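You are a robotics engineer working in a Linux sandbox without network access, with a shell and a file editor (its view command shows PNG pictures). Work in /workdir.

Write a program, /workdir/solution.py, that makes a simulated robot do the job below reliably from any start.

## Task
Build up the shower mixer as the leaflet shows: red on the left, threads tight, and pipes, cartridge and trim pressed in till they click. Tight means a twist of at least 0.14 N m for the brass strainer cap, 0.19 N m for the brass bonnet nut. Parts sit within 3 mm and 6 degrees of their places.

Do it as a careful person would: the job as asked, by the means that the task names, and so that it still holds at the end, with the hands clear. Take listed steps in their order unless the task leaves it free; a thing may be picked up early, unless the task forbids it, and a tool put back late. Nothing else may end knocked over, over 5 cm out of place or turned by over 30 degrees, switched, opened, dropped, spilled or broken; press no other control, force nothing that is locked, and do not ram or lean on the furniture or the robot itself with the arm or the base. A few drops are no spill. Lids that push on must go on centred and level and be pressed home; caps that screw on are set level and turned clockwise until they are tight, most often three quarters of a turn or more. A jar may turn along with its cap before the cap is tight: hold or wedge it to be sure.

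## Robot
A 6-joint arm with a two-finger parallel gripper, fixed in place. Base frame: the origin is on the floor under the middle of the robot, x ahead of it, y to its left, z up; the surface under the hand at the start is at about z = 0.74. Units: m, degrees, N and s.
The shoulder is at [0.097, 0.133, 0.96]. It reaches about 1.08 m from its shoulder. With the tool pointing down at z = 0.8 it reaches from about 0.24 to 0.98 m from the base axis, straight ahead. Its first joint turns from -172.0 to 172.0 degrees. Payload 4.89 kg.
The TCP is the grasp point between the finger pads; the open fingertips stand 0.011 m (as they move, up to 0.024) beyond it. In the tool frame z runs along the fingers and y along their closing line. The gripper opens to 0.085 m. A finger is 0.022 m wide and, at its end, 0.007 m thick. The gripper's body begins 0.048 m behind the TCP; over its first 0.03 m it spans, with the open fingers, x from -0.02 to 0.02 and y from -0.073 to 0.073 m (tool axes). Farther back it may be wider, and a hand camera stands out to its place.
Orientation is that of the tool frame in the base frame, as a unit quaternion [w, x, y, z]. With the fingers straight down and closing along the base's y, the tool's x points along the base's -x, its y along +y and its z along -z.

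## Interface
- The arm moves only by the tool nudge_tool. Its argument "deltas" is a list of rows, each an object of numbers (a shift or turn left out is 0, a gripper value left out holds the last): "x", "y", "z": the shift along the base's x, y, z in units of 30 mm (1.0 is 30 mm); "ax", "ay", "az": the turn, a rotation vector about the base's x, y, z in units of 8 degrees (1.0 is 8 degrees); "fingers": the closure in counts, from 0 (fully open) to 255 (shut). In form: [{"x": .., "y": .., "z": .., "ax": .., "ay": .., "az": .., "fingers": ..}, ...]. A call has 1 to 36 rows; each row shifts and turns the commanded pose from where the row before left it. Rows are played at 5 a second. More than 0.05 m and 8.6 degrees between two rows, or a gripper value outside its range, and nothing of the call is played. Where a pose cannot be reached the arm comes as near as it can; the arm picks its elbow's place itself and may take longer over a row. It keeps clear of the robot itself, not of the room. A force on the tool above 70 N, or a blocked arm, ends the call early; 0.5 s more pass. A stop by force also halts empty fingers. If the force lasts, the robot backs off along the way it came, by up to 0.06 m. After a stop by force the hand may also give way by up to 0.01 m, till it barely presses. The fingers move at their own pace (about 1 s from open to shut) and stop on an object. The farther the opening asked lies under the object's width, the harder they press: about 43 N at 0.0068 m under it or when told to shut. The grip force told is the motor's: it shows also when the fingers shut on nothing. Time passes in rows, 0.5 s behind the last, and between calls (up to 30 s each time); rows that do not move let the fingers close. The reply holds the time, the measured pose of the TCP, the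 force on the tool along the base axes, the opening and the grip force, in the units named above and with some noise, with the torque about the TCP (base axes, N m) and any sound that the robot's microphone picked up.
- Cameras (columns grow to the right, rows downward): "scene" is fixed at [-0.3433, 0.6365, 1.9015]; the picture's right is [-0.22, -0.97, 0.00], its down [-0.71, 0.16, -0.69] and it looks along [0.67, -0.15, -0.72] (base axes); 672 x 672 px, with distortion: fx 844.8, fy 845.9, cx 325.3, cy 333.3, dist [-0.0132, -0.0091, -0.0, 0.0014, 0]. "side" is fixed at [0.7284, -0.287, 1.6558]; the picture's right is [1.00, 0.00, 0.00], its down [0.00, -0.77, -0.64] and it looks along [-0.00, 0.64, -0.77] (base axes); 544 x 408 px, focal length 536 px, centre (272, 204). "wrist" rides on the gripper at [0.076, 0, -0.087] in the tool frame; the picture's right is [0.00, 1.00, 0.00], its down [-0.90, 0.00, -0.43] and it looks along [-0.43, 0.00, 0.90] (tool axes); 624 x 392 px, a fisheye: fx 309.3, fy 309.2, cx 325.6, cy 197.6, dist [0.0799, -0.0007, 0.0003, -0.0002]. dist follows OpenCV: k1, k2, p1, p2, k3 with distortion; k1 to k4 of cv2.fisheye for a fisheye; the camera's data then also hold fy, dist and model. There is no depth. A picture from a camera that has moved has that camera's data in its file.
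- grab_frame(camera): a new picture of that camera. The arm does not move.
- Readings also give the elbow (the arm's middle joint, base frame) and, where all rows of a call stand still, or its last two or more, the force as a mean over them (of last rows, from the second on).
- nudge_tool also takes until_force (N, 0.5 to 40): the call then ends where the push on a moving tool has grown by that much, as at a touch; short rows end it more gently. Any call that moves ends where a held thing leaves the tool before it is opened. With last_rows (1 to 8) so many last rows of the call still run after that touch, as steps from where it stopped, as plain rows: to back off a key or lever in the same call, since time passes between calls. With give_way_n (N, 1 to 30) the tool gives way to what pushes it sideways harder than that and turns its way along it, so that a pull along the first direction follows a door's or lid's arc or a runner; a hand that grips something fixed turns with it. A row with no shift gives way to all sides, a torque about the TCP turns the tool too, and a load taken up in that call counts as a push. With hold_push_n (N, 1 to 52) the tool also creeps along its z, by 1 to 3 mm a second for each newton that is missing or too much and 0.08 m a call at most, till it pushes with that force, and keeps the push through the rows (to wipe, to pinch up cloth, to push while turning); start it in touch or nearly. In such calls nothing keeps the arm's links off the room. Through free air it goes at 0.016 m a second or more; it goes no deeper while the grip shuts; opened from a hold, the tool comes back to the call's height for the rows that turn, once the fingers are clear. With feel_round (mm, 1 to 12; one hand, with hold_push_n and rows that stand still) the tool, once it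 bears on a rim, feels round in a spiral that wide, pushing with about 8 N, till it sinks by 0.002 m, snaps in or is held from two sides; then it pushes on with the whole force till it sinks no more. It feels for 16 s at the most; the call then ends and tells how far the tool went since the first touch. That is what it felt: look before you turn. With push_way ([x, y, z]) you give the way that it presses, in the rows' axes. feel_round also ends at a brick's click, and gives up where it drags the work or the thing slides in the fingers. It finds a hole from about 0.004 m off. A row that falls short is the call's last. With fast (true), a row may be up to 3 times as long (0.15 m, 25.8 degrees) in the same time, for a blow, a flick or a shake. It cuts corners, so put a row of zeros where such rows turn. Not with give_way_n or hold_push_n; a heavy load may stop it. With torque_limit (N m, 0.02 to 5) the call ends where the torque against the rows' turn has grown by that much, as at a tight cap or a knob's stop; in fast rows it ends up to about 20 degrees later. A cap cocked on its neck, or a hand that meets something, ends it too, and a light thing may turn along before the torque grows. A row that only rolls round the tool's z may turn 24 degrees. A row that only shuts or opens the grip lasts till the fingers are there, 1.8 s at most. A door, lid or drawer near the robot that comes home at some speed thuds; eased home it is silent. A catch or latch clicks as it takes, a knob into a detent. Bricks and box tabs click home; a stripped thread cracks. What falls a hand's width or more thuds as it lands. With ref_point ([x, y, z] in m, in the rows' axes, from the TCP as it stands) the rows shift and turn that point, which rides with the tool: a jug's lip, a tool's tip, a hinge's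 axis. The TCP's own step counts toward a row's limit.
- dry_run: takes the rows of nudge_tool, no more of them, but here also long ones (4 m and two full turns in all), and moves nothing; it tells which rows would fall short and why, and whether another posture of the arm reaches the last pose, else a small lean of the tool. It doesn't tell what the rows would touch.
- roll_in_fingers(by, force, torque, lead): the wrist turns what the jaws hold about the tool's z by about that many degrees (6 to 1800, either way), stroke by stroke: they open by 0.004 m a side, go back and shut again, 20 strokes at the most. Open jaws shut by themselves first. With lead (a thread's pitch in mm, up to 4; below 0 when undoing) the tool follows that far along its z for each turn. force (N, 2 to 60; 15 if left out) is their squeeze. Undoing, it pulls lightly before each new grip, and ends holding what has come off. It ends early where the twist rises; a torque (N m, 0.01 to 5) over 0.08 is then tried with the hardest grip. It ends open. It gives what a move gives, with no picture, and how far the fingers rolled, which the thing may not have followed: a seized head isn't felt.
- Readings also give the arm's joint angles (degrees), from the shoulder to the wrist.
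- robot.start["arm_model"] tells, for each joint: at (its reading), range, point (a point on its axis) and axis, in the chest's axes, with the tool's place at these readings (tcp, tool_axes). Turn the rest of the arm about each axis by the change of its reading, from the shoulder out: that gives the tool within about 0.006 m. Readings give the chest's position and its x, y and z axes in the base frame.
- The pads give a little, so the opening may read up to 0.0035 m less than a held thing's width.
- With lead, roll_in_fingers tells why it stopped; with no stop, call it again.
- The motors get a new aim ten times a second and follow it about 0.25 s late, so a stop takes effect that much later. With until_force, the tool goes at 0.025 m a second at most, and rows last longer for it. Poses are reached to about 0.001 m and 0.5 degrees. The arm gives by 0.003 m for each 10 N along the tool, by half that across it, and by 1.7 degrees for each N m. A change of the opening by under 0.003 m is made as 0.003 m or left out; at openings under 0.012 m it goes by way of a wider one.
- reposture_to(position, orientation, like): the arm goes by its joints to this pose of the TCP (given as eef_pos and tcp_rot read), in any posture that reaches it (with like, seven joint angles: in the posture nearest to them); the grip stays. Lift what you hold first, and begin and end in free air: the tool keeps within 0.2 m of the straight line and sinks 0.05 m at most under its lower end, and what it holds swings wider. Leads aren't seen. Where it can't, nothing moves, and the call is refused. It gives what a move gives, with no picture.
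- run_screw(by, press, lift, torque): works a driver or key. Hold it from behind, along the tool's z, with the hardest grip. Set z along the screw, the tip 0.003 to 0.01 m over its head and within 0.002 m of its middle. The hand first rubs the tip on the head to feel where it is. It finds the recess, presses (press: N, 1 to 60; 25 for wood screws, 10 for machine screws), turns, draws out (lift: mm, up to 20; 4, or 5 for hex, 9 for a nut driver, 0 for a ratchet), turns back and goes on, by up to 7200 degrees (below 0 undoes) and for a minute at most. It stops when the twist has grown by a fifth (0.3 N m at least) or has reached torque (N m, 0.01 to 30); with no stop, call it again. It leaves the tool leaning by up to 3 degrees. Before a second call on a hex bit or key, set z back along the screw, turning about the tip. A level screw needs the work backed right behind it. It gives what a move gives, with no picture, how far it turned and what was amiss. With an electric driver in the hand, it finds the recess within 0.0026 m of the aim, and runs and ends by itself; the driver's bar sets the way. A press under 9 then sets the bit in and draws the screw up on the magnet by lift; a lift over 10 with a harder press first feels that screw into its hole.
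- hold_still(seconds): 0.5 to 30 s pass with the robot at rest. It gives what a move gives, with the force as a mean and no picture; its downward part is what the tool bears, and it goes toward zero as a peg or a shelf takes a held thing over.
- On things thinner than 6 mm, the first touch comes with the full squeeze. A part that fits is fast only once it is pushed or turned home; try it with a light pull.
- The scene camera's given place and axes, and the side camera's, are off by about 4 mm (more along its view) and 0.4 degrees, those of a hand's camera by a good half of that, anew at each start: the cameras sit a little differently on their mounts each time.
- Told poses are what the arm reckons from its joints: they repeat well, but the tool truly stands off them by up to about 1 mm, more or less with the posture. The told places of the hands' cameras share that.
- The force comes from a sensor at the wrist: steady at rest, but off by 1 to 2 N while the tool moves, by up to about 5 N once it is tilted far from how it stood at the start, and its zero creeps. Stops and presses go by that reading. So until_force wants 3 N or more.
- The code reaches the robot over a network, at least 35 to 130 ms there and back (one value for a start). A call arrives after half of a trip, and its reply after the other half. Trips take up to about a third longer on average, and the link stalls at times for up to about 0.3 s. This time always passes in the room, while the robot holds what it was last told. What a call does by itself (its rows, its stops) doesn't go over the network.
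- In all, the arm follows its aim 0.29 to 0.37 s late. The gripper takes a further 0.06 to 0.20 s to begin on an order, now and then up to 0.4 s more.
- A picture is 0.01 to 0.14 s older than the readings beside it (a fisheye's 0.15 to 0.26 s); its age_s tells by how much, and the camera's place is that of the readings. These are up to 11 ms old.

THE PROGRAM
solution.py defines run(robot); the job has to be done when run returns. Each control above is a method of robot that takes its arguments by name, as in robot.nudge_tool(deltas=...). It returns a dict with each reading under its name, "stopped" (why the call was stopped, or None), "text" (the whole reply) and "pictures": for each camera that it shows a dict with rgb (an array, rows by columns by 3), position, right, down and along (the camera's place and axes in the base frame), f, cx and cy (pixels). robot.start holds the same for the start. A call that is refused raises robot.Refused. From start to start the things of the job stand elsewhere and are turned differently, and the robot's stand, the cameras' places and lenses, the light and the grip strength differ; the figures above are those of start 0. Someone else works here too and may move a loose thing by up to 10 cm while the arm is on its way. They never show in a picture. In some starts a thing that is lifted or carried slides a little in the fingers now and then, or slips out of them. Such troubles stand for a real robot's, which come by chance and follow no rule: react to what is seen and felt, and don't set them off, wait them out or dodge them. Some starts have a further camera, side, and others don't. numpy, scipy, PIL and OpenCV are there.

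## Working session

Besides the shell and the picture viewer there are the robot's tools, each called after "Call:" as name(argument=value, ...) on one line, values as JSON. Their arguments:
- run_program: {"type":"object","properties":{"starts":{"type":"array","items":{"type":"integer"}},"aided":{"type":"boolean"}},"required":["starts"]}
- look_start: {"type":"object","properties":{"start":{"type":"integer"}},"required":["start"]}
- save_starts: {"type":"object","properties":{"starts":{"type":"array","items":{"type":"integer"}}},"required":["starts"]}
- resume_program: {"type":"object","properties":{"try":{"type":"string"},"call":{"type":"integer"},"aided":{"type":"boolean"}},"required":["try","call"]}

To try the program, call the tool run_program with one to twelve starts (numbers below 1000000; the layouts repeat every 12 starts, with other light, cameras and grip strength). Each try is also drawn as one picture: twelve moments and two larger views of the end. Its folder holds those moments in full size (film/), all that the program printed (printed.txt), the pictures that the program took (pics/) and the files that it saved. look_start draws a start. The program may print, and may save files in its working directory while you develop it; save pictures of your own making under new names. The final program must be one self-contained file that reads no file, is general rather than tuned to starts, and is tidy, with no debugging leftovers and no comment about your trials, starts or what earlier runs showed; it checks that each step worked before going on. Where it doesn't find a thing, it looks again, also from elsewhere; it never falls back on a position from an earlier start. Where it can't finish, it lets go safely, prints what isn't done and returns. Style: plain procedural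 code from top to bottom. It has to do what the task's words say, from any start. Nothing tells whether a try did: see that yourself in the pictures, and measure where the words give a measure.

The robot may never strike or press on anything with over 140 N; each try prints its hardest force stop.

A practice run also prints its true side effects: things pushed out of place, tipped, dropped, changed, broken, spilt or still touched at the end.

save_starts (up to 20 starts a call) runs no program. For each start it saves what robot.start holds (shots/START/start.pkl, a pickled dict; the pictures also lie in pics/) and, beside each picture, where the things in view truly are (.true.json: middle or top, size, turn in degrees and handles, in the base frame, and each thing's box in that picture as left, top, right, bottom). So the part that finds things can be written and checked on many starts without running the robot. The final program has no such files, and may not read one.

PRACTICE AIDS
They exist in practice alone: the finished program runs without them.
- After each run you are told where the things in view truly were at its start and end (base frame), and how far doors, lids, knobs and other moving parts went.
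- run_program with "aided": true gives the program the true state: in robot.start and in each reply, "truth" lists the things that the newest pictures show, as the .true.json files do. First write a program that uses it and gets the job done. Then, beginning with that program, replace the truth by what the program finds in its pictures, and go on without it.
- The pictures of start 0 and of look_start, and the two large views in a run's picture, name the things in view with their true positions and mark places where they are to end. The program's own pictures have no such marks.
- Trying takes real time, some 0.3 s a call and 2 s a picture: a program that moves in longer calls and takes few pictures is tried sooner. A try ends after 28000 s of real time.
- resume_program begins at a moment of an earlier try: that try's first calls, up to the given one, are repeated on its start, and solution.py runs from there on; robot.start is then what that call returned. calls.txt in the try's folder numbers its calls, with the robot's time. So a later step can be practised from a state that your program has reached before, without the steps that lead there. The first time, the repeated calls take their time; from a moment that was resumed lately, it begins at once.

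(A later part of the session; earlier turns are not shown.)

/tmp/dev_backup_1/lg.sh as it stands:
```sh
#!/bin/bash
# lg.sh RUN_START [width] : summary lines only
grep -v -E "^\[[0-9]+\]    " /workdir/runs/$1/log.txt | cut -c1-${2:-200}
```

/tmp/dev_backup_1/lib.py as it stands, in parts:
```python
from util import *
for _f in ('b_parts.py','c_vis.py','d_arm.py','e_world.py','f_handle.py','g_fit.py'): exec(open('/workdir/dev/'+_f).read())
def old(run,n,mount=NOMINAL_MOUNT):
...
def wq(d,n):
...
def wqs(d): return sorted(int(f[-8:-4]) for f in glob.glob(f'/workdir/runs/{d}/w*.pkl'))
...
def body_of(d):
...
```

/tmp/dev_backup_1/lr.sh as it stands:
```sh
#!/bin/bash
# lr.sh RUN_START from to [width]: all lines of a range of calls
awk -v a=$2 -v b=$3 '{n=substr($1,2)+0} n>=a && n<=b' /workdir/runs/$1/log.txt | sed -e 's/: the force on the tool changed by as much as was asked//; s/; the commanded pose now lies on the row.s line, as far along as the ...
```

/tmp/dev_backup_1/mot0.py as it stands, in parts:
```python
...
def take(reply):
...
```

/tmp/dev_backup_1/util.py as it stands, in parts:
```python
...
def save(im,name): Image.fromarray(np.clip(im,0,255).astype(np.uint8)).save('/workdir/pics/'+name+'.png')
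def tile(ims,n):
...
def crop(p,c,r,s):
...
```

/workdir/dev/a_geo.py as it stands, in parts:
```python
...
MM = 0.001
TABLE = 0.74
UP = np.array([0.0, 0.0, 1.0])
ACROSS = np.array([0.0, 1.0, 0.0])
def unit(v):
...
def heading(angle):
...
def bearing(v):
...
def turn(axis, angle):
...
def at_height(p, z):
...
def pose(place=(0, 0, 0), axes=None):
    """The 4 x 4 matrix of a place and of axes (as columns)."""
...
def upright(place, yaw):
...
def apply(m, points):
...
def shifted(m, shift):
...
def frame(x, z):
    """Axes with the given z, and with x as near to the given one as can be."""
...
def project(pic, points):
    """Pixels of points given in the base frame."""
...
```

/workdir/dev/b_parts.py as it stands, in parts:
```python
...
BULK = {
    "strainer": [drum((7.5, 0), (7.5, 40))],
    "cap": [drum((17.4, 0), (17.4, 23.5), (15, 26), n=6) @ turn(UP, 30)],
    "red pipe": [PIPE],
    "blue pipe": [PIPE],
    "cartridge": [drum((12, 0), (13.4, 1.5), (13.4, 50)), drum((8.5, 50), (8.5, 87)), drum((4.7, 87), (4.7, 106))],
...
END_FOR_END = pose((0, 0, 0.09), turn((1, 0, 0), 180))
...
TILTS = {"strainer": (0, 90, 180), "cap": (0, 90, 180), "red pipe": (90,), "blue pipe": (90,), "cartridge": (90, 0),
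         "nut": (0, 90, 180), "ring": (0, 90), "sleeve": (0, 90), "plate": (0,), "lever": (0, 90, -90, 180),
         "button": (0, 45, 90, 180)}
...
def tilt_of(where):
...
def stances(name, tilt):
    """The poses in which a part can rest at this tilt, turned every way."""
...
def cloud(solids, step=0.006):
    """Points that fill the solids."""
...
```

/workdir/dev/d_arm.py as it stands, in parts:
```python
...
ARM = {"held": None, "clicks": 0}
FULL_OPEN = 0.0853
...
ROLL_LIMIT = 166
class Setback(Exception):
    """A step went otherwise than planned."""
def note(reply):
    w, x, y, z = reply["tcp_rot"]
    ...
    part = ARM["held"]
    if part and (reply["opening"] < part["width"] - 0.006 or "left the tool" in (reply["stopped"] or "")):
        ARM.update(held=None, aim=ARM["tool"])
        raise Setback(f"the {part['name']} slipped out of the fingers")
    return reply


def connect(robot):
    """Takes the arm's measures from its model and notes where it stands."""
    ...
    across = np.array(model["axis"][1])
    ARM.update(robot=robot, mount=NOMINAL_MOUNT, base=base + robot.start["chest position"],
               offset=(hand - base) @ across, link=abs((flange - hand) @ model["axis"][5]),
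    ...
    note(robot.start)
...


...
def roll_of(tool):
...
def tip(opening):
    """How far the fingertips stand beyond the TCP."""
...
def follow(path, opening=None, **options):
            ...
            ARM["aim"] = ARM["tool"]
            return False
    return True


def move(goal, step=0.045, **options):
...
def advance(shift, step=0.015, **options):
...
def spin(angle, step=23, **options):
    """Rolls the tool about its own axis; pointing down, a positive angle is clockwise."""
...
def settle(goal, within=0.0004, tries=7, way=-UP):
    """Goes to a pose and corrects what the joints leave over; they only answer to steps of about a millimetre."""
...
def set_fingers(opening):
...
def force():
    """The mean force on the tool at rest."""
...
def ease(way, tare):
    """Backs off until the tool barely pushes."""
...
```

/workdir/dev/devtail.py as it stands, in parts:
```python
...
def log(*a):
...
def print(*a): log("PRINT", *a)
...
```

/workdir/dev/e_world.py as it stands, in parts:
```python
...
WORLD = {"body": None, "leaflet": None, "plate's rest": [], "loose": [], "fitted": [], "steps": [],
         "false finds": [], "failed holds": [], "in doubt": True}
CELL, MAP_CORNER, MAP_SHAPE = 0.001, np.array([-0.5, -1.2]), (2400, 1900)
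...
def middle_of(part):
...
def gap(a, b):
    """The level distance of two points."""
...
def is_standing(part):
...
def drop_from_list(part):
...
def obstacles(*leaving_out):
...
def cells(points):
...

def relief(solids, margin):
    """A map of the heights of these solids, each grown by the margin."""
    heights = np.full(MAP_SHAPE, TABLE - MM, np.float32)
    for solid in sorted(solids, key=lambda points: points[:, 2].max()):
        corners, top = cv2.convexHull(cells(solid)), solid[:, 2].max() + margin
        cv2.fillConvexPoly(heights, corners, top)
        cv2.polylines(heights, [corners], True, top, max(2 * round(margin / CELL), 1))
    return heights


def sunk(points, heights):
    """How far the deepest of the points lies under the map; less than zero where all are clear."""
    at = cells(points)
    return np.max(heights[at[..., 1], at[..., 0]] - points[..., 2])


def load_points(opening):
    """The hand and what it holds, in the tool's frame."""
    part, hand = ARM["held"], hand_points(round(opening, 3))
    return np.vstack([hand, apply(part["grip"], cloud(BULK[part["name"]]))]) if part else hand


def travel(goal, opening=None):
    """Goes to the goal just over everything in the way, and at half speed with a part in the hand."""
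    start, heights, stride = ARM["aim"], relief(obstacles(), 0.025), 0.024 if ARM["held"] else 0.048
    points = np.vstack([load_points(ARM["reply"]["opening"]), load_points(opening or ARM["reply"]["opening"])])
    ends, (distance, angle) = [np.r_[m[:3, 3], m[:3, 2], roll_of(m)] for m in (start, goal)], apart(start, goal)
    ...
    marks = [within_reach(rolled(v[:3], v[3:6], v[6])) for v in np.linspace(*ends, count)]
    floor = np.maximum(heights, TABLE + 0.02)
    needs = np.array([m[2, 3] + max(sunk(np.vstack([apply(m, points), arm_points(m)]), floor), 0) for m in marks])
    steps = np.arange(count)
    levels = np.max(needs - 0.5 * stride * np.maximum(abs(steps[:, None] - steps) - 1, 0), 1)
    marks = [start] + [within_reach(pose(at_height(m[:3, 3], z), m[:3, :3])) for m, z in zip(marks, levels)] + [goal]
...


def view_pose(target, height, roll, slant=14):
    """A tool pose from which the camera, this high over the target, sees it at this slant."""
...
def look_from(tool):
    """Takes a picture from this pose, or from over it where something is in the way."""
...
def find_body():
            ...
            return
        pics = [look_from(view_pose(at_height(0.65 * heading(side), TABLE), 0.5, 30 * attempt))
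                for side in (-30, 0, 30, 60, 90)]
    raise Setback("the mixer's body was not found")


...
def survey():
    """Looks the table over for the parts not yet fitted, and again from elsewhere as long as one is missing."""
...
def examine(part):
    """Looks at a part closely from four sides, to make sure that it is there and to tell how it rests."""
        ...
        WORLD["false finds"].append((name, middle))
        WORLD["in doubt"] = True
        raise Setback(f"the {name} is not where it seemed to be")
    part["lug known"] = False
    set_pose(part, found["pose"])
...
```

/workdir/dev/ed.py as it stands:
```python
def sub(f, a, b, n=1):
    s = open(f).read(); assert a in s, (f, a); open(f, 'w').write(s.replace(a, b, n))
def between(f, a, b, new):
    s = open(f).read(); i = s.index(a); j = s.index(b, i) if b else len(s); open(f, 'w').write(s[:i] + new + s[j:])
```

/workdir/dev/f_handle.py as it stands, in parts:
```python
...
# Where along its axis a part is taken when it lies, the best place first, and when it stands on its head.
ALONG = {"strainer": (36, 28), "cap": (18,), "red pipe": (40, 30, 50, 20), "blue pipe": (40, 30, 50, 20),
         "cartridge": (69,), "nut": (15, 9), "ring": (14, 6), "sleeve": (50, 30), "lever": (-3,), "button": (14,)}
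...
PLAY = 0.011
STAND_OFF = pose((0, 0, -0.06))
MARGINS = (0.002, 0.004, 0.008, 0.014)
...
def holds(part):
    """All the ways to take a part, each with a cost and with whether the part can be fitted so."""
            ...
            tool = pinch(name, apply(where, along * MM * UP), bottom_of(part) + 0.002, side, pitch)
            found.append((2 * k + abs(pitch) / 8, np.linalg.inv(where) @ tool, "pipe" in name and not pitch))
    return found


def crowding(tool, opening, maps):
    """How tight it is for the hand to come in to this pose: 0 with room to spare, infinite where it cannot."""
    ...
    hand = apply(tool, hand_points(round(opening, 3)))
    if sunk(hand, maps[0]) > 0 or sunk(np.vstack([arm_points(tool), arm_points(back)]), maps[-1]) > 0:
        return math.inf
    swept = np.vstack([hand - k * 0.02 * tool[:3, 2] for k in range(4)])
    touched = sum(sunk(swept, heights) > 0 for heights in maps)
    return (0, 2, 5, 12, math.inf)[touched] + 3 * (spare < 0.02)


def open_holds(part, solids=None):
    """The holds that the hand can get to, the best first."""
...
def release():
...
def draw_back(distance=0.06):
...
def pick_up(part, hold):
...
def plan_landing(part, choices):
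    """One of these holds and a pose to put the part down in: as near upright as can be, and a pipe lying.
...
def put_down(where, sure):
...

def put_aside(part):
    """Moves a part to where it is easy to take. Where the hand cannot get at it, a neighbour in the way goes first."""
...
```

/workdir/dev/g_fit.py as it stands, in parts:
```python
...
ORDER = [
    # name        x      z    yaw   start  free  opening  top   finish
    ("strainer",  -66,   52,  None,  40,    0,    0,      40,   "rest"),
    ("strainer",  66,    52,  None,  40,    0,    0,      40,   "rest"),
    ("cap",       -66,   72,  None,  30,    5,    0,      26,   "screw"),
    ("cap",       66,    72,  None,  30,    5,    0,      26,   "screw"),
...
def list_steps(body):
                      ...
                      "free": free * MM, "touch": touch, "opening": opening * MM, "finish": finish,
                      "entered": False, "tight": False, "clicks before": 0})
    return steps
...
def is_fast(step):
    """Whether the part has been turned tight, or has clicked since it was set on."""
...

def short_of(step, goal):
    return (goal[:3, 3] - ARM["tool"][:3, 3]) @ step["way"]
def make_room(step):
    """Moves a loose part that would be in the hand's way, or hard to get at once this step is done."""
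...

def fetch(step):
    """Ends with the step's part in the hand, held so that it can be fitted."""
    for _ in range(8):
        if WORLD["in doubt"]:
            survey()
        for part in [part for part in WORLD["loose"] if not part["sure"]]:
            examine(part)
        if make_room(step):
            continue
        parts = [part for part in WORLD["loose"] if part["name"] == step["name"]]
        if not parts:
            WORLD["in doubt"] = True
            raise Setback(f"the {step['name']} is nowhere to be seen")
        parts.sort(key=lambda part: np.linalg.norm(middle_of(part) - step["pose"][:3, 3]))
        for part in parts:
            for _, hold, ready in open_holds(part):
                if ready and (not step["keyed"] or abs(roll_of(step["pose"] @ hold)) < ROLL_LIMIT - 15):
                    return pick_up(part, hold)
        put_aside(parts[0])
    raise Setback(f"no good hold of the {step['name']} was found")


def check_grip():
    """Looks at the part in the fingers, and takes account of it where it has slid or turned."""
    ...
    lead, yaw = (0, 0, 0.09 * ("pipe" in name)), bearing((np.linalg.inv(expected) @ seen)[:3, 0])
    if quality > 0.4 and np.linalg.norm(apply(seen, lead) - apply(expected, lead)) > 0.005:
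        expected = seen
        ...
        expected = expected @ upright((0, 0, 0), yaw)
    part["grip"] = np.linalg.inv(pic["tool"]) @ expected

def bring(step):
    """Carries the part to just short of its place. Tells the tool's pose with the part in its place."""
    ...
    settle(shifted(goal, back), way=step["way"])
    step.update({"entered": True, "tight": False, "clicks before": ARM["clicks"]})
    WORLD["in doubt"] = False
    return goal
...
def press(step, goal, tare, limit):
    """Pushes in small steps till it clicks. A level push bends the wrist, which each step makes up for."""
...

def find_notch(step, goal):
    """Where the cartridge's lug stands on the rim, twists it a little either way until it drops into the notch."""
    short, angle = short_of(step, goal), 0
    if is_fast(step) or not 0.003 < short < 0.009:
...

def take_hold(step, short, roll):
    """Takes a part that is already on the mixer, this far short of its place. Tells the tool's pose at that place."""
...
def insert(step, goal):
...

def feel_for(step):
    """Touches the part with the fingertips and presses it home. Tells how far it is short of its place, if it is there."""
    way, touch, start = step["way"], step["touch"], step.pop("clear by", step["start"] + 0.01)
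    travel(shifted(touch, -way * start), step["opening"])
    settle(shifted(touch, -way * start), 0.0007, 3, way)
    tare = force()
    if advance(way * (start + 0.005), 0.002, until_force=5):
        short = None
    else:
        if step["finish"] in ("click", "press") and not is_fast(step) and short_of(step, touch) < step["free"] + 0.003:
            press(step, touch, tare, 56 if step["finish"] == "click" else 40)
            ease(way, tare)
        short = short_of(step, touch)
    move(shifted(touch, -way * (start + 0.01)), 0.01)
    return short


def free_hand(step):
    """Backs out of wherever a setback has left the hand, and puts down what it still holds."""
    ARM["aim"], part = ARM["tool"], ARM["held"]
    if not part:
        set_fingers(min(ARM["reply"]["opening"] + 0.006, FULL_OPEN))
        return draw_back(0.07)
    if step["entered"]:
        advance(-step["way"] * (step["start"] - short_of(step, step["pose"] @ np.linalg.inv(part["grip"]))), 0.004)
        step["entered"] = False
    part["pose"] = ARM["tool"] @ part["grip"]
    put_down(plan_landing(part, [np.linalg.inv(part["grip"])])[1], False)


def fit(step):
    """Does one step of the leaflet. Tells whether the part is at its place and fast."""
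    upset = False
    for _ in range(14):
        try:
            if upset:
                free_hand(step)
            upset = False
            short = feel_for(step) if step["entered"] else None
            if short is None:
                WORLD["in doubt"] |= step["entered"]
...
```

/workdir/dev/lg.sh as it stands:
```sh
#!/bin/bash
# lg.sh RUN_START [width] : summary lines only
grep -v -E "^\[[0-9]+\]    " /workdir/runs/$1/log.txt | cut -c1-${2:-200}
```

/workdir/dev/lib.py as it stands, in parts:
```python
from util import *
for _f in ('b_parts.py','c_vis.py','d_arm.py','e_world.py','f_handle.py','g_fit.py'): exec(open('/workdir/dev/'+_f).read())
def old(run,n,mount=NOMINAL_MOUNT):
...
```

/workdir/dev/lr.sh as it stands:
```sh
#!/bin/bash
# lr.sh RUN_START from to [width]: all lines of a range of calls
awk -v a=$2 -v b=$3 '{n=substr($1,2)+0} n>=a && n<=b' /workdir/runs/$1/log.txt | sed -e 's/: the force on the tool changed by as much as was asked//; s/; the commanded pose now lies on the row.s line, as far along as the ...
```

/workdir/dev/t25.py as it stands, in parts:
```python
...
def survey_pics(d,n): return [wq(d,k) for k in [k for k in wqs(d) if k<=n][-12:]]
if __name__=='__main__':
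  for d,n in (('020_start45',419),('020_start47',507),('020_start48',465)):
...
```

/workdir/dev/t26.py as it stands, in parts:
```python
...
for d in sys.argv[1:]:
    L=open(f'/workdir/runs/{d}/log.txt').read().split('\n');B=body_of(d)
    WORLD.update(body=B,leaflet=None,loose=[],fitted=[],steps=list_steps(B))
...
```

```bash
cd /workdir/dev; for s in 51 52 53 54 55 56 57 58; do echo == $s; grep -E "FORCED|LANDED|PRINT|SKIPPED|Trace|Error" ../runs/021_start$s/log.txt | grep -v "slipped out" | sed -E 's/^\[([0-9]+)\] FORCED DROP/\n\1/; s/\[[0-9]+\] LANDED [a-z ]+/->/; s/\[[0-9]+\] PRINT [a-z]+( pipe)? the/ !/; s/\[[0-9]+\] SKIPPED.*/ SKIP/; s/, /,/g' | tr -d '\n' | sed -E 's/([0-9]+ [a-z ]+ at)/\n\1/g' | cut -c1-170; echo; done
```

```text
== 51

39 strainer at [-5,77,188]->[([29,88,8],90)]
85 strainer at [-65,-1,147]->[([-66,0,72],0)] SKIP ! hand cannot get at the strainer SKIP
118 cap at [-62,-5,169]->[([-45,-178,16],86)]
165 cap at [-47,10,166]->[([-91,33,54],86)] SKIP
243 cap at [17,-60,168]->[([285,-138,16],86),([-91,33,54],86)] SKIP ! cartridge is no longer where it was ! fingers met something on their way to the nut
477 nut at [123,-60,131]->[([235,-115,16],0)] ! nut is not where it seemed to be
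600 nut at [23,-15,209]->[([138,121,9],180)]
750 ring at [68,-8,207]->[([149,-138,6],0)]
795 ring at [117,-108,126]->[([133,-118,6],0)]
876 sleeve at [97,63,211]->[([381,374,25],90)] ! sleeve is not where it seemed to be ! sleeve is not where it seemed to be ! sleeve is not where it seemed to be ! sleeve 
1190 plate at [-17,-2,214]->[([-149,-123,31],15)] ! plate is nowhere to be seen SKIP[1269] PRINT Not done: plate,lever,button

== 52

39 strainer at [-77,-116,151]->[([-124,-157,8],90)]
83 strainer at [-16,69,188]->[([-18,228,8],90)]
216 strainer at [66,0,186]->[([334,176,8],90)]
305 strainer at [136,-16,151]->[([141,50,8],90)]
394 cap at [-86,4,153]->[([-144,4,16],86)]
438 cap at [-66,0,167]->[([-85,-48,51],0)] SKIP ! hand cannot get at the cap SKIP
499 blue pipe at [143,110,90]->[([133,113,8],90)] ! fingers did not get hold of the blue pipe
645 cartridge at [-118,-37,203]->[([-204,-113,12],90)] SKIP[1108] PRINT Not done: cartridge,nut,ring,sleeve,plate,lever,button

== 53

40 strainer at [-74,-14,162]->[([-109,-135,8],90)]
84 strainer at [33,-61,188]->[([38,-121,8],90)]
221 strainer at [66,0,148]->[([72,-40,46],90)] SKIP
249 cap at [135,64,99]->[([138,65,13],0)]
295 cap at [-51,5,167]->[([-76,34,54],87)] SKIP
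322 cap at [-23,-20,168]->[([-39,-21,73],40),([-76,34,54],87)] SKIP
464 cartridge at [-147,-80,170]->[([-244,-160,13],90)]
696 nut at [8,6,209]->[([248,150,9],0)]
740 nut at [0,0,209]->[] ! nut is not where it seemed to be ! nut is not where it seemed to be ! nut is not where it seemed to be ! nut is not where it seemed to be ! nut

== 54

39 strainer at [-81,-9,163]->[([-54,-125,8],90)]
83 strainer at [-25,-34,187]->[([-21,-42,48],90)] SKIP
133 strainer at [46,-27,187]->[([50,-21,48],82),([-21,-42,48],90)] SKIP
160 cap at [-54,85,168]->[([-55,89,13],0)]
208 cap at [-55,61,168]->[([-54,99,16],86)] ! hand cannot get at the cap SKIP
447 nut at [144,-114,102]->[([150,-119,9],0)]
491 nut at [78,-62,158]->[([90,-61,47],0)] SKIP[512] PRINT Not done: nut,ring,sleeve,plate,lever,button

== 55

39 strainer at [-67,-16,187]->[([-190,-213,8],90)]
83 strainer at [121,63,163]->[([128,110,8],90)]
216 strainer at [131,-18,151]->[([173,-15,8],90)]
284 strainer at [80,-10,162]->[([39,-32,48],91)] SKIP
312 cap at [44,-85,167]->[([39,-94,13],0)]
357 cap at [-60,-60,167]->[([-59,-66,51],0)] SKIP
400 cap at [75,-93,130]->[([-59,-66,51],0),([78,-102,13],0)] SKIP ! fingers did not get hold of the red pipe ! red pipe does not go in
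696 nut at [51,-16,209]->[([1262,-2449,-718],90)] ! nut is not where it seemed to be ! nut is not where it seemed to be ! nut is not where it seemed to be ! nut is not wh

== 56

40 strainer at [-126,-28,150]->[([-156,-37,8],90)]
84 strainer at [-82,54,163]->[([-58,102,8],90)]
224 strainer at [-113,89,164]->[([-70,86,8],90)] ! hand cannot get at the strainer SKIP
271 cap at [-138,12,143]->[([-125,-121,16],86)]
367 cap at [-121,-116,99]->[([-115,-106,13],0)]
469 cap at [66,0,138]->[([66,0,90],0)] SKIP ! hand cannot get at the red pipe SKIP
559 cartridge at [-131,-57,177] ! hand did not get to its place
651 nut at [155,-113,91]->[([156,-112,9],0)]
696 nut at [24,-18,210]->[([2734,4474,-718],90)] ! nut is nowhere to be seen SKIP[775] PRINT Not done: nut,ring,sleeve,plate,lever,button

== 57

39 strainer at [-65,-5,185]->[([-167,114,8],90)]
120 strainer at [-65,1,148]->[([-39,25,48],90)] SKIP
160 strainer at [66,0,148]->[([-39,25,48],90),([66,0,72],0)] SKIP
188 cap at [-66,-7,155]->[([-22,-170,16],86)]
255 cap at [-63,-15,168]->[([-119,-174,13],180)]
408 cap at [105,-16,153]->[([208,-183,16],86)]
473 cap at [98,-48,153]->[([173,-67,16],86)]
1075 nut at [0,0,209]->[([7,5,144],60)] SKIP[1096] PRINT Not done: nut,ring,sleeve,plate,lever,button

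== 58

38 strainer at [-133,94,119]->[([-89,109,8],90)]
82 strainer at [0,27,188]->[([29,69,46],99)] SKIP
159 strainer at [16,-22,188]->[([145,-484,-732],90),([29,69,46],99)] SKIP
187 cap at [-82,0,155]->[([-202,-56,16],86)] ! sleeve is not where it seemed to be
282 cap at [150,-54,131]->[([158,-52,13],0)]->[([189,9,13],180)]
505 cap at [146,-7,131]->[([152,-6,13],0)]
551 cap at [129,-7,140]->[([155,-62,16],86)]
856 nut at [-8,-52,208]->[([-109,-209,9],0)]
900 nut at [-33,-63,198]->[([-108,-208,17],0)]
1063 ring at [107,-11,174]->[([-1237,-4943,-725],90)] ! ring is nowhere to be seen SKIP
1158 sleeve at [25,104,199]->[([140,146,25],90)] ! button is not where it seemed to be ! button is not where it seemed to be
1375 sleeve at [16,-3,246]->[([300,-41,30],0)]
1528 plate at [-1,0,198]->[([5,0,139],22)] SKIP[1549] PRINT Not done: plate,lever,button
```

```bash
cd /workdir/dev; ./lg.sh 021_start52 150 | awk '{n=substr($1,2)+0} n>=670' | head -32; echo; ./lg.sh 021_start57 120 | awk '{n=substr($1,2)+0} n>=500' | grep -v refine | head -24; echo; ./lg.sh 021_start55 160 | awk '{n=substr($1,2)+0} n>=405 && n<560' | head -20
```

```text
[674] SURVEY missing [] found [('cartridge', [-205, -113, 13], 90)] []
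[682] EXAM cartridge [-203, -112, 13] tilt 90 q 0.74 true-own [0.2, -1.0, 1.4] tilt 90
[682] PICK cartridge [-203, -112, 13] tilt 40 roll -51
[685] refine cartridge q 0.67 moved 0.3mm 0.0deg true-own [-1.3, 1.0, 0.4] tilt 90
[690] PUT [-160, -180, 0] tilt 0
[704] EXAM cartridge [-160, -179, 53] tilt 0 q 0.57 true-own [1.5, -3.0, -0.0] tilt 0 dyaw 145.4
[706] refine cartridge q 0.41 moved 0.1mm 0.4deg true-own [-0.4, 0.8, 0.0] tilt 0 dyaw -1.3
[706] PICK cartridge [-160, -179, 53] tilt 0 roll 48
[708] refine cartridge q 0.47 moved 0.5mm 0.3deg true-own [-1.3, 0.6, -0.0] tilt 0 dyaw -1.0
[715] grip cartridge q 0.51 seen [-0.4, -0.7, -1.3] [0.2, -1.1, 7.1] taken [-0.0, 0.0, 0.0] true-own [-0.5, -0.7, -0.3] tilt 0 dyaw 5.2
[723] slid 27.5
[741] pressed cartridge fast False short 5.9 peak 37
[748] notch 7 -7.9 4.6
[750] pressed cartridge fast False short 4.6 peak 30
[777] pressed cartridge fast False short 4.6 peak 60
[783] FELT cartridge 5.0 fast False t 1578
[789] slid 5.2
[797] pressed cartridge fast False short 5.1 peak 60
[804] notch 7 -7.3 3.8
[805] pressed cartridge fast False short 3.8 peak 32
[832] pressed cartridge fast False short 4.3 peak 60
[838] FELT cartridge 4.8 fast False t 1648
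[844] slid 4.8
[851] pressed cartridge fast False short 4.8 peak 59
[860] notch 9 -11.5 3.4
[862] pressed cartridge fast False short 3.4 peak 31
[889] pressed cartridge fast False short 4.5 peak 60
[897] FELT cartridge 5.9 fast False t 1721
[903] slid 6.1
[910] pressed cartridge fast False short 6.0 peak 60
[919] notch 9 -11.4 4.7
[921] pressed cartridge fast False short 4.7 peak 32

[502] SURVEY missing [] found [('cap', [172, -68, 16], 90), ('button', [211, -8, 8], 0), ('blue pipe', [162, 105, 8], 90
[510] EXAM cap [173, -67, 16] tilt 86 q 0.78 true-own [0.5, 0.2, -0.5] tilt 86
[518] EXAM button [213, -7, 11] tilt 45 q 0.64 true-own [-0.1, -1.0, -0.0] tilt 45
[526] EXAM blue pipe [163, 106, 8] tilt 90 q 0.55 true-own [0.7, 0.2, -0.5] tilt 90
[526] PICK cap [173, -67, 16] tilt 0 roll 4
[532] PUT [189, -111, 15] tilt 90
[546] EXAM cap [182, -119, 16] tilt 87 q 0.89 true-own [1.4, -0.2, -0.5] tilt 86
[546] PICK cap [182, -119, 16] tilt 40 roll -6
[553] PUT [200, -120, 0] tilt 0
[567] EXAM cap [199, -120, 13] tilt 0 q 0.78 true-own [-0.2, -0.8, 0.0] tilt 0
[567] PICK cap [199, -120, 13] tilt 0 roll 4
[576] grip cap q 0.22 seen [-0.1, 0.1, -0.7] [0.2, 0.0, 0.1] taken [0.0, -0.0, 0.0] true-own [-0.4, -0.7, -0.1] tilt 1
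[582] slid 4.7
[608] screwed True peak 0.22
[614] FELT cap -0.8 fast True t 1361
[614] PICK red pipe [-360, -20, 8] tilt 0 roll 87
[624] grip red pipe q 0.68 seen [1.2, 0.3, -4.7] [-2.9, 4.5, -0.0] taken [0.0, 0.0, 0.0] true-own [1.1, 1.3, -0.2] tilt 
[630] slid 0.7
[639] pressed red pipe fast True short -0.7 peak 43
[649] FELT red pipe -0.1 fast True t 1421
[649] PICK button [213, -7, 11] tilt 0 roll 39
[656] PUT [280, 20, 0] tilt 0
[670] EXAM button [279, 19, 7] tilt 2 q 0.95 true-own [-0.1, -0.9, -1.0] tilt 0
[670] PICK lever [174, 146, 15] tilt 0 roll -27

[405] LANDED cap [([-59, -66, 51], 0), ([78, -102, 13], 0)]
[421] SKIPPED cap
[421] PICK plate [-196, 84, 22] tilt 0 roll 60
[423] refine plate q 0.84 moved 1.2mm 0.8deg true-own [-0.3, -0.2, 0.4] tilt 0 dyaw 0.5
[429] PUT [-160, -220, 0] tilt 0
[435] PICK red pipe [-186, -6, 7] tilt 0 roll 79
[437] refine red pipe q 0.47 moved 0.6mm 1.2deg true-own [0.6, 0.6, -0.8] tilt 90
[442] PRINT red pipe the fingers did not get hold of the red pipe
[468] SURVEY missing [] found [('red pipe', [-222, 40, 8], 90)] []
[476] EXAM red pipe [-223, 40, 8] tilt 90 q 0.62 true-own [-0.3, 0.3, -0.5] tilt 90
[476] PICK red pipe [-223, 40, 8] tilt 0 roll 69
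[478] refine red pipe q 0.86 moved 0.2mm 0.4deg true-own [-0.2, -0.4, -0.6] tilt 90
[487] grip red pipe q 0.65 seen [0.2, 0.2, -4.8] [0.0, 6.8, 0.1] taken [0.2, 0.1, -4.8] true-own [0.2, 0.1, -1.6] tilt 90
[516] PRINT red pipe the red pipe does not go in
[517] PUT [-425, -40, 8] tilt 90
[531] EXAM red pipe [-380, -35, 8] tilt 90 q 0.69 true-own [0.3, -0.4, -0.5] tilt 90
[531] PICK red pipe [-380, -35, 8] tilt 0 roll -78
[533] refine red pipe q 0.65 moved 0.9mm 0.4deg true-own [-0.0, 0.1, -0.4] tilt 90
[540] grip red pipe q 0.74 seen [0.7, 0.3, 0.2] [0.5, 3.2, 0.2] taken [0.0, 0.0, 0.0] true-own [-0.3, 0.4, -0.5] tilt 90
[544] slid 1.9
```

```bash
cd /workdir/dev; ./lr.sh 021_start52 738 752 170; grep -h -E "notch|grip cartridge|pressed cartridge" ../runs/0{14,15,16,20,21}_*/log.txt | grep -v "q 0.1" | cut -c1-150 | awk 'NR<=60' | sed -E 's/taken \[[^]]*\] //; s/, /,/g' | head -48
```

```text
[738]  n1 t 1525.3 [-0.4,-0.3,143.3] F [1.9,-2.5,18.5] Mz 0.01 op 16.8 51.9 q7 135.6
[739]  n1 t 1526.2 [-0.3,-0.1,143.2] F [0.8,-4.5,22.3] Mz 0.03 op 16.8 52.1 q7 135.6
[740]  n1 t 1527.1 [-0.2,-0.2,142.0] F [1.7,-3.4,22.7] Mz 0.03 op 16.8 51.9 q7 135.6
[741]  n1 t 1528.0 [-0.1,-0.1,141.9] F [0.4,-5.4,26.2] Mz 0.02 op 16.8 52.0 q7 135.6
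[741] pressed cartridge fast False short 5.9 peak 37
[742]  n1 torque_limit=0.6 t 1528.9 [-0.2,-0.1,141.6] F [0.6,-6.6,25.9] Mz 0.33 op 16.8 52.2 q7 137.1
[743]  n1 torque_limit=0.6 t 1529.8 [-0.2,0.0,141.5] F [0.6,-6.8,25.8] Mz 0.38 op 16.8 52.4 q7 139.0
[744]  n1 torque_limit=0.6 t 1530.7 [-0.3,-0.1,141.4] F [1.1,-3.9,25.7] Mz 0.31 op 16.8 51.7 q7 141.2
[745]  n4 torque_limit=0.6 t 1532.6 [-0.4,0.1,140.9] F [1.1,-3.7,23.7] Mz -0.28 op 16.8 51.6 q7 134.1
[746]  n1 torque_limit=0.6 t 1533.5 [-0.6,0.3,140.9] F [-0.2,-6.6,23.0] Mz -0.21 op 16.8 50.9 q7 132.1
[747]  n1 torque_limit=0.6 t 1534.4 [-0.7,0.3,140.7] F [1.5,-3.9,23.8] Mz -0.26 op 16.8 51.4 q7 130.2
[748]  n1 torque_limit=0.6 t 1535.3 [-0.8,0.4,140.6] F [-1.9,-3.0,23.1] Mz -0.24 op 16.8 51.3 q7 127.7
[748] notch 7 -7.9 4.6
[749]  n1 t 1536.2 [-0.7,0.3,140.6] F [-2.2,-4.7,27.5] Mz -0.2 op 16.8 51.0 q7 127.7
[750]  n1 t 1537.1 [-0.6,0.4,140.6] F [-1.9,-5.0,29.4] Mz -0.18 op 16.8 51.8 q7 127.6
[750] pressed cartridge fast False short 4.6 peak 30
[751]    . hold_s seconds=0.5 t 1538.2 [-0.6,0.4,140.6] F [-1.6,-5.2,29.3] Mz -0.02 op 16.8 51.7 q7 127.5
[752]  n2 t 1539.3 [-0.7,0.3,140.6] F [0.4,2.1,6.6] Mz 0.02 op 16.8 51.8 q7 127.5
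[292] grip cartridge q 0.49 seen [-0.2,-0.2,-0.6] [-0.2,-0.9,2.1] true-own [-0.2,-0.4,-0.1] tilt 0 dyaw 5.3
[323] pressed cartridge fast False short 5.8 peak 25
[353] pressed cartridge fast False short 6.0 peak 58
[376] pressed cartridge fast False short 6.0 peak 26
[407] pressed cartridge fast False short 6.1 peak 62
[429] pressed cartridge fast False short 6.0 peak 28
[460] pressed cartridge fast False short 5.8 peak 62
[482] pressed cartridge fast False short 5.6 peak 27
[512] pressed cartridge fast False short 6.0 peak 58
[534] pressed cartridge fast False short 5.9 peak 29
[565] pressed cartridge fast False short 6.1 peak 60
[589] pressed cartridge fast False short 6.2 peak 27
[621] pressed cartridge fast False short 5.9 peak 58
[643] pressed cartridge fast False short 5.5 peak 27
[675] pressed cartridge fast False short 6.0 peak 61
[698] pressed cartridge fast False short 5.7 peak 29
[729] pressed cartridge fast False short 6.0 peak 61
[752] pressed cartridge fast False short 5.7 peak 26
[782] pressed cartridge fast False short 6.1 peak 57
[804] pressed cartridge fast False short 6.5 peak 29
[333] grip cartridge q 0.54 seen [-0.0,-0.2,-1.5] [0.1,-1.0,-1.9] true-own [-0.3,0.7,-0.2] tilt 0 dyaw -1.4
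[356] pressed cartridge fast False short 6.1 peak 44
[357] notch 1 1.9 4.5
[359] pressed cartridge fast True short -0.2 peak 21
[307] grip cartridge q 0.49 seen [-0.0,-0.2,-1.2] [-0.0,-1.0,-1.2] true-own [-1.3,-0.2,0.3] tilt 0 dyaw -3.4
[329] pressed cartridge fast True short 0.0 peak 49
[329] pressed cartridge fast True short 0.0 peak 0
[350] grip cartridge q 0.52 seen [0.2,0.2,-0.8] [-0.1,-0.6,-0.8] true-own [-1.0,0.3,-0.1] tilt 0 dyaw -0.1
[372] pressed cartridge fast True short 1.0 peak 43
[372] pressed cartridge fast True short 1.0 peak 0
[488] grip cartridge q 0.50 seen [-0.0,0.1,-0.9] [0.0,-0.8,0.6] true-own [-1.5,0.1,-0.4] tilt 0 dyaw -2.3
[513] pressed cartridge fast True short -0.1 peak 44
[513] pressed cartridge fast True short -0.1 peak 0
[398] grip cartridge q 0.55 seen [-0.4,-0.5,-1.4] [0.1,-1.2,0.2] true-own [-0.5,-0.6,-0.2] tilt 0 dyaw -1.0
[419] pressed cartridge fast True short 0.2 peak 29
[419] pressed cartridge fast True short 0.2 peak 0
[715] grip cartridge q 0.51 seen [-0.4,-0.7,-1.3] [0.2,-1.1,7.1] true-own [-0.5,-0.7,-0.3] tilt 0 dyaw 5.2
[741] pressed cartridge fast False short 5.9 peak 37
[748] notch 7 -7.9 4.6
[750] pressed cartridge fast False short 4.6 peak 30
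[777] pressed cartridge fast False short 4.6 peak 60
[797] pressed cartridge fast False short 5.1 peak 60
[804] notch 7 -7.3 3.8
[805] pressed cartridge fast False short 3.8 peak 32
[832] pressed cartridge fast False short 4.3 peak 60
[851] pressed cartridge fast False short 4.8 peak 59
[860] notch 9 -11.5 3.4
[862] pressed cartridge fast False short 3.4 peak 31
```

```bash
cd /workdir/dev; mkdir -p old/v21; cp [a-g]_*.py old/v21/; python - <<'E'
from ed import *
between('e_world.py','def relief(','def load_points','''def relief(solids, margin):
    """Two maps: how high and how low these solids reach, each grown by the margin."""
    maps = np.full((2, *MAP_SHAPE), TABLE - MM, np.float32)
    for layer, sign in zip(maps, (1, -1)):
        for solid in sorted(solids, key=lambda points: np.max(sign * points[:, 2])):
            corners, level = cv2.convexHull(cells(solid)), sign * (np.max(sign * solid[:, 2]) + margin)
            cv2.fillConvexPoly(layer, corners, level)
            cv2.polylines(layer, [corners], True, level, max(2 * round(margin / CELL), 1))
    return maps


def sunk(points, heights):
    """How far the deepest of the points lies under the top of things; less than zero where all are above."""
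    at = cells(points)
    return np.max(heights[0, at[..., 1], at[..., 0]] - points[..., 2])


def struck(points, heights):
    """The share of the points that lie in something. Those under an overhang are free."""
    at, z = cells(points), points[..., 2]
    top, underside = heights[:, at[..., 1], at[..., 0]]
    return np.mean((z < top) & (z > underside) | (z < TABLE - MM))


''')
sub('e_world.py','''    start, heights, stride = ARM["aim"], relief(obstacles(), 0.025), 0.024 if ARM["held"] else 0.048
''','''    start, (margin, stride) = ARM["aim"], (0.014, 0.024) if ARM["held"] else (0.025, 0.048)
''')
sub('e_world.py','''    floor = np.maximum(heights, TABLE + 0.02)
''','''    floor = np.maximum(relief(obstacles(), margin), TABLE + 0.8 * margin)
''')
sub('e_world.py','needs - 0.5 * stride *','needs - 0.022 *')
sub('e_world.py','"""Goes to the goal just over everything in the way, and at half speed with a part in the hand."""','"""Goes to the goal just over everything in the way; lower and slower with a part in the hand."""')
sub('f_handle.py','if sunk(hand, maps[0]) > 0 or','if struck(hand, maps[0]) or')
sub('f_handle.py','sum(sunk(swept, heights) > 0 for heights in maps)','sum(struck(swept, heights) > 0 for heights in maps)')
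sub('f_handle.py','''"red pipe": (40, 30, 50, 20), "blue pipe": (40, 30, 50, 20),''','''"red pipe": (40, 30, 50, 20, 70), "blue pipe": (40, 30, 50, 20, 70),''')
sub('f_handle.py','"pipe" in name and not pitch))','"pipe" in name and along <= 50 and not pitch))')
between('f_handle.py','def put_aside(',None,'''def rake(part):
    """Drags a part that the fingers cannot get round into the open, with their tips pressed on it."""
    points = apply(part["pose"], cloud(BULK[part["name"]]))
    top = points[points[:, 2] > points[:, 2].max() - MM].mean(0)
    maps = [relief(obstacles(part), margin) for margin in MARGINS]
    drags = sorted((0.05 * heading(side) for side in range(0, 360, 20)), key=lambda drag: sum(
        struck(points + share * drag, heights) for share in (0.2, 0.4, 0.7, 1) for heights in maps))
    WORLD["in doubt"], part["sure"] = True, False
    for drag in drags[:7]:
        found = []
        for side, pitch in itertools.product(range(0, 360, 15), (0, 14, -14, 27, -27, 40, -40)):
            axes = frame(heading(side), -UP) @ turn(ACROSS, pitch)
            tool = pose(top + 0.04 * drag * (not pitch) - axes @ (0.011 * np.sign(pitch) * -1, 0, tip(0)), axes)
            cost = crowding(tool, 0, maps) + crowding(shifted(tool, drag), 0, maps)
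            found.append((cost + abs(pitch) / 2 + abs(roll_of(tool)) / 100 - 3 * abs(axes[:, 0] @ unit(drag)), tool))
        cost, tool = min(found, key=lambda entry: entry[0])
        if cost < math.inf:
            travel(tool @ STAND_OFF, 0)
            settle(tool @ STAND_OFF, 0.001, 2)
            move(shifted(tool, 0.004 * UP), 0.005, until_force=6)
            if not advance(-0.01 * UP, 0.002, until_force=6):
                advance(drag, 0.003, until_force=20)
            return draw_back()
    raise Setback(f"the hand cannot get at the {part['name']}")


def put_aside(part):
    """Moves a part to where it is easy to take. Where the hand cannot get at it, a neighbour in the way goes first."""
    choices = open_holds(part)
    if not choices:
        near = [other for other in WORLD["loose"] if gap(middle_of(other), middle_of(part)) < 0.16]
        for other in sorted(near, key=lambda other: gap(middle_of(other), middle_of(part)))[1:]:
            if open_holds(part, obstacles(part, other)) and open_holds(other):
                return put_aside(other)
        return rake(part)
    hold, where = plan_landing(part, [hold for _, hold, _ in choices])
    pick_up(part, hold)
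    put_down(where, is_standing(part) and part["name"] != "cartridge" or "pipe" in part["name"])
    WORLD["in doubt"] = False
''')
between('g_fit.py','def find_notch','def take_hold','''def find_notch(step, goal, tare):
    """Where the cartridge's lug stands on the rim, twists it a little either way until it goes into the notch."""
    angle = 0
    for target in (*range(2, 11, 2), *range(-2, -15, -2), *range(12, 19, 2), 0):
        if is_fast(step) or not 0.0025 < short_of(step, goal) < 0.009:
            return
        spin(target - angle, 2, torque_limit=0.6)
        press(step, goal, tare, 22)
        angle = target


''')
sub('g_fit.py','''            find_notch(step, goal)
            press(step, goal, tare, 28)
''','''            find_notch(step, goal, tare)
''')
between('g_fit.py','    if quality > 0.4 and np.linalg','    part["grip"] = np','''    slid = np.linalg.norm(apply(seen, lead) - apply(expected, lead))
    if quality > 0.4 and slid > (0.011 if "pipe" in name else 0.005):
        expected = seen
    elif quality > 0.3 and abs(yaw) > {"plate": 1, "lever": 3, "cartridge": 10}.get(name, 180):
        expected = expected @ upright((0, 0, 0), yaw)
''')
E
python - <<'E'
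import sys; sys.path.insert(0,'/workdir/dev')
from lib import *
for p in (14,-14):
    a=frame(heading(0),-UP)@turn(ACROSS,p); print(p,[(x,round((a@np.array([x,0,0]))[2],4)) for x in (0.011,-0.011)])
E
```

```text
14 [(0.011, np.float64(0.0027)), (-0.011, np.float64(-0.0027))]
-14 [(0.011, np.float64(-0.0027)), (-0.011, np.float64(0.0027))]
```

```bash
cd /workdir/dev; python - <<'E'
from ed import *
between('f_handle.py','        for side, pitch in itertools.product(range(0, 360, 15), (0, 14','        cost, tool = min(found','''        for side, pitch, lead in itertools.product(range(0, 360, 15), (0, 14, -14, 27, -27, 40, -40), (-4, 0, 5)):
            axes = frame(heading(side), -UP) @ turn(ACROSS, pitch)
            tool = pose(top + lead * MM * unit(drag) - axes @ (-0.011 * np.sign(pitch), 0, tip(0)), axes)
            cost = abs(pitch) / 2 + lead / 3 + abs(roll_of(tool)) / 100 - 3 * abs(axes[:, 0] @ unit(drag))
            found.append((cost + crowding(tool, 0, maps) + crowding(shifted(tool, drag), 0, maps), tool))
''')
sub('g_fit.py','''"entered": False, "tight": False, "clicks before": 0})''','''"entered": False, "tight": False, "clicks before": 0, "retries": 0})''')
sub('g_fit.py','''def short_of(''','''def enter(step):
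    """Notes that from now on the part may be on the mixer."""
    step.update({"entered": True, "tight": False, "clicks before": ARM["clicks"], "retries": 0})


def short_of(''')
sub('g_fit.py','''    step.update({"entered": True, "tight": False, "clicks before": ARM["clicks"]})
    WORLD''','''    enter(step)
    WORLD''')
between('g_fit.py','def feel_for(',None,'''def feel_for(step):
    """Touches the part with the fingertips and presses it home. Tells how far it is short of its place, or None."""
    way, touch, start = step["way"], step["touch"], step.pop("clear by", step["start"] + 0.01)
    travel(shifted(touch, -way * start), step["opening"])
    settle(shifted(touch, -way * start), 0.0007, 3, way)
    tare, short = force(), None
    if not advance(way * (start + 0.005), 0.002, until_force=5) and short_of(step, touch) > -0.0035:
        if step["finish"] in ("click", "press") and not is_fast(step) and short_of(step, touch) < step["free"] + 0.003:
            press(step, touch, tare, 56 if step["finish"] == "click" else 40)
            ease(way, tare)
        short = short_of(step, touch)
    move(shifted(touch, -way * (start + 0.01)), 0.01)
    return short


def try_again(step, short):
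    """Takes hold of a part that is not home and works it in once more, or takes it out where that is of no use."""
    name, cocked = step["name"], step["tight"]
    step["retries"] += 1
    goal = take_hold(step, short, 150 if cocked else -150 if step["finish"] == "screw" else 0)
    if cocked:
        spin(-150 - roll_of(ARM["aim"]), 8)
        step["tight"] = False
    elif "pipe" in name and short < 0.004:
        ARM["held"]["reversed"] = True
        raise Setback(f"the {name} does not click this way round")
    elif step["retries"] > 2 and step["finish"] != "screw":
        raise Setback(f"the {name} does not go home")
    insert(step, goal)


def free_hand(step):
    """Backs out of wherever a setback has left the hand, and puts down what it still holds."""
    ARM["aim"], part = ARM["tool"], ARM["held"]
    if not part:
        if ARM.pop("slipped", False) and not step["entered"] and gap(ARM["tool"][:3, 3], step["pose"][:3, 3]) < 0.06:
            enter(step)
            WORLD["in doubt"] = True
        set_fingers(min(ARM["reply"]["opening"] + 0.006, FULL_OPEN))
        return draw_back(0.07)
    if step["entered"]:
        out = step["start"] - short_of(step, step["pose"] @ np.linalg.inv(part["grip"]))
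        if not advance(-step["way"] * out, 0.004, until_force=40):
            release()
            return draw_back(0.07)
        step["entered"] = False
    if part.pop("reversed", False):
        part["grip"] = part["grip"] @ END_FOR_END
    part["pose"] = ARM["tool"] @ part["grip"]
    put_down(plan_landing(part, [np.linalg.inv(part["grip"])])[1], False)


def fit(step):
    """Does one step of the leaflet. Tells whether the part is at its place and fast."""
    upset = False
    for _ in range(16):
        try:
            if upset:
                free_hand(step)
            upset = False
            short = feel_for(step) if step["entered"] else None
            if short is None:
                WORLD["in doubt"] |= step["entered"]
                step["entered"] = False
                if not fetch(step):
                    print(f"The {step['name']} is nowhere to be seen.")
                    return False
                insert(step, bring(step))
            elif short < 0.0025 and (is_fast(step) or step["finish"] in ("rest", "press")):
                return True
            else:
                try_again(step, short)
        except (Setback, ARM["robot"].Refused) as setback:
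            print(f"Fitting the {step['name']}: {setback}.")
            upset = True
    return False


def stand_clear():
    """Lowers whatever is still in the hand till it touches, lets go, and takes the hand away."""
    ARM["aim"] = ARM["tool"]
    if ARM["held"]:
        ARM["held"] = None
        advance((TABLE - ARM["tool"][2, 3]) * UP, 0.003, until_force=5)
        set_fingers(min(ARM["reply"]["opening"] + PLAY, FULL_OPEN))
    draw_back(0.08)


def run(robot):
    connect(robot)
    if find_body():
        WORLD["steps"] = list_steps(WORLD["body"])
        for step in WORLD["steps"]:
            if not fit(step):
                break
            WORLD["fitted"].append(step)
    else:
        print("The mixer's body is nowhere to be seen.")
    stand_clear()
    if len(WORLD["fitted"]) < len(ORDER):
        print("Not fitted:", ", ".join(name for name, *_ in ORDER[len(WORLD["fitted"]):]))
''')
sub('d_arm.py','ARM.update(held=None, aim=ARM["tool"])','ARM.update(held=None, slipped=True, aim=ARM["tool"])')
between('g_fit.py','def fetch(','def check_grip','''def fetch(step):
    """Ends with the step's part in the hand, held so that it can be fitted. Tells whether the part was found."""
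    for _ in range(10):
        if WORLD["in doubt"] or not any(part["name"] == step["name"] for part in WORLD["loose"]):
            survey()
        for part in [part for part in WORLD["loose"] if not part["sure"]]:
            examine(part)
        parts = [part for part in WORLD["loose"] if part["name"] == step["name"]]
        if WORLD["in doubt"] or (parts and make_room(step)):
            continue
        if not parts:
            return False
        parts.sort(key=lambda part: np.linalg.norm(middle_of(part) - step["pose"][:3, 3]))
        for part in parts:
            for _, hold, ready in open_holds(part):
                if ready and (not step["keyed"] or abs(roll_of(step["pose"] @ hold)) < ROLL_LIMIT - 15):
                    pick_up(part, hold)
                    return True
        put_aside(parts[0])
    raise Setback(f"no good hold of the {step['name']} was found")


''')
sub('e_world.py','''        WORLD["in doubt"] = True
        raise Setback(f"the {name} is not where it seemed to be")
''','''        WORLD["in doubt"] = True
        return
''')
sub('e_world.py','''            return
        pics = [look_from(view_pose(at_height(0.65''','''            return True
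        pics = [look_from(view_pose(at_height(0.65''')
sub('e_world.py','''    raise Setback("the mixer's body was not found")''','''    return False''')
E
cat > t27.py <<'E'
# coverage: random fallen parts near the mixer and the leaflet; which can be taken, raked, or neither
import sys,time
exec(open('/workdir/dev/lib.py').read())
class R: pass
class Raked(Exception): pass
def travel(goal,opening=None): raise Raked(round(math.degrees(math.acos(min(1,-goal[2,2])))))
rng=np.random.default_rng(int(sys.argv[1]));import collections;C=collections.Counter()
for it in range(int(sys.argv[2])):
    n=12+rng.integers(12);ARM['held']=None;r=R();r.start=start(n%12);connect(r);WORLD.update(pickle.load(open(f'/tmp/world{n}.pkl','rb')))
    k=rng.integers(13);name=WORLD['steps'][k]['name'];WORLD['fitted']=WORLD['steps'][:k]
    for s in WORLD['steps'][:k+1]: drop_from_list([p for p in WORLD['loose'] if p['name']==s['name']][0])
    kind=rng.choice(['block side','leaflet','on block'],p=[.5,.25,.25])
    if name=='plate' or (kind=='on block' and (k>10 or name in('cartridge','sleeve') or 'pipe' in name)): continue
    H=relief(obstacles()[kind=='on block':],0.0001);B=WORLD['body']
    for _ in range(200):
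        ss=stances(name,rng.choice(TILTS[name]));st=ss[rng.integers(len(ss))];pts=apply(st,cloud(BULK[name]))
        if kind=='on block':
            p=apply(B,(rng.uniform(-100,100)*MM,rng.uniform(-62,62)*MM,0.0384))
            if not struck(pts+p,H): break
            continue
        if kind=='leaflet': p=apply(B,(rng.uniform(-.2,.2),0.17,0));d=B[:3,1]
        else: a=rng.uniform(0,360);p=apply(B,0.2*heading(a));d=-B[:3,:3]@heading(a)
        if struck(pts+p,H): continue
        while not struck(pts+p+0.001*d,H) and gap(p,B[:3,3])<0.4: p=p+0.001*d
        break
    part=dict(name=name,pose=shifted(st,p),sure=True);WORLD['loose'].append(part);t0=time.time()
    if open_holds(part): res='hold'
    else:
        try: rake(part)
        except Raked as e: res='rake'
        except Setback: res='none';print(n,kind,name,round(tilt_of(st)),apply(np.linalg.inv(B),p).round(3),round(bearing(st[:3,2])-bearing(B[:3,0])),round(time.time()-t0))
    C[str(kind),res]+=1
print(sorted(C.items()))
E
(timeout 550 python t27.py 1 90 > /tmp/a.txt 2>&1 &  timeout 550 python t27.py 2 90 > /tmp/b.txt 2>&1; wait); cat /tmp/a.txt /tmp/b.txt
```

```text
12 block side strainer 180 [ 0.119 -0.006  0.   ] 45 9
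[(('block side', 'hold'), 28), (('block side', 'none'), 1), (('block side', 'rake'), 11), (('leaflet', 'hold'), 12), (('leaflet', 'rake'), 9), (('on block', 'hold'), 8), (('on block', 'rake'), 3)]
15 block side strainer 180 [-0.119 -0.014  0.   ] 45 9
15 block side strainer 0 [ 0.119 -0.008  0.   ] 45 9
14 block side red pipe 90 [-0.12   0.021  0.   ] 87 6
23 block side ring 90 [ 0.125 -0.002  0.   ] 141 5
[(('block side', 'hold'), 22), (('block side', 'none'), 4), (('block side', 'rake'), 20), (('leaflet', 'hold'), 8), (('leaflet', 'rake'), 6), (('on block', 'hold'), 8), (('on block', 'rake'), 3)]
```

```bash
cd /workdir/dev; cat > onblock.py <<'E'
from t25 import *
def cases(runs):
  for d in runs:
    k=0;B=body_of(d)
    for l in open(f'/workdir/runs/{d}/log.txt'):
        if (' FELT ' in l and 'None' not in l and float(l.split(' fast')[0].split()[-1])<2.5) or 'SKIPPED' in l: k+=1
        if 'LANDED' in l:
            n=int(l[1:l.index(']')]);name=l.split('LANDED ')[1].split(' [')[0];L=eval(l[l.index(' [',8):])
            for p,t in L:
                if abs(p[0])<135 and abs(p[1])<95 and p[2]>40 and (d,tuple(p)) not in seen:
                    seen.add((d,tuple(p)));yield d,n,name,p,t,[m for m in wqs(d) if m>n][:8],B
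seen=set()
RUNS=[f'021_start{s}' for s in range(51,59)]
if __name__=='__main__':
  ims=[]
  for d,n,name,p,t,ns,B in cases(RUNS):
    c=apply(B,np.array(p)*MM);print(d[-2:],n,name,p,t,end=' | ')
    P=[wq(d,m) for m in ns];out=B[:3,:3]@unit(np.array([p[0]*.3,p[1]+.1,0.]))
    q=max(P,key=lambda q:(q['position']-c)@out);ims.append(crop(q,project(q,c),80,1.3))
  save(tile(ims,6),'a')
E
python onblock.py
```

```text
51 90 strainer [-66, 0, 72] 0 | 51 170 cap [-91, 33, 54] 86 | 52 443 cap [-85, -48, 51] 0 | 53 226 strainer [72, -40, 46] 90 | 53 300 cap [-76, 34, 54] 87 | 53 327 cap [-39, -21, 73] 40 | 54 88 strainer [-21, -42, 48] 90 | 54 138 strainer [50, -21, 48] 82 | 54 496 nut [90, -61, 47] 0 | 55 289 strainer [39, -32, 48] 91 | 55 362 cap [-59, -66, 51] 0 | 56 474 cap [66, 0, 90] 0 | 57 125 strainer [-39, 25, 48] 90 | 57 165 strainer [66, 0, 72] 0 | 57 1080 nut [7, 5, 144] 60 | 58 87 strainer [29, 69, 46] 99 | 58 1533 plate [5, 0, 139] 22 | 
```

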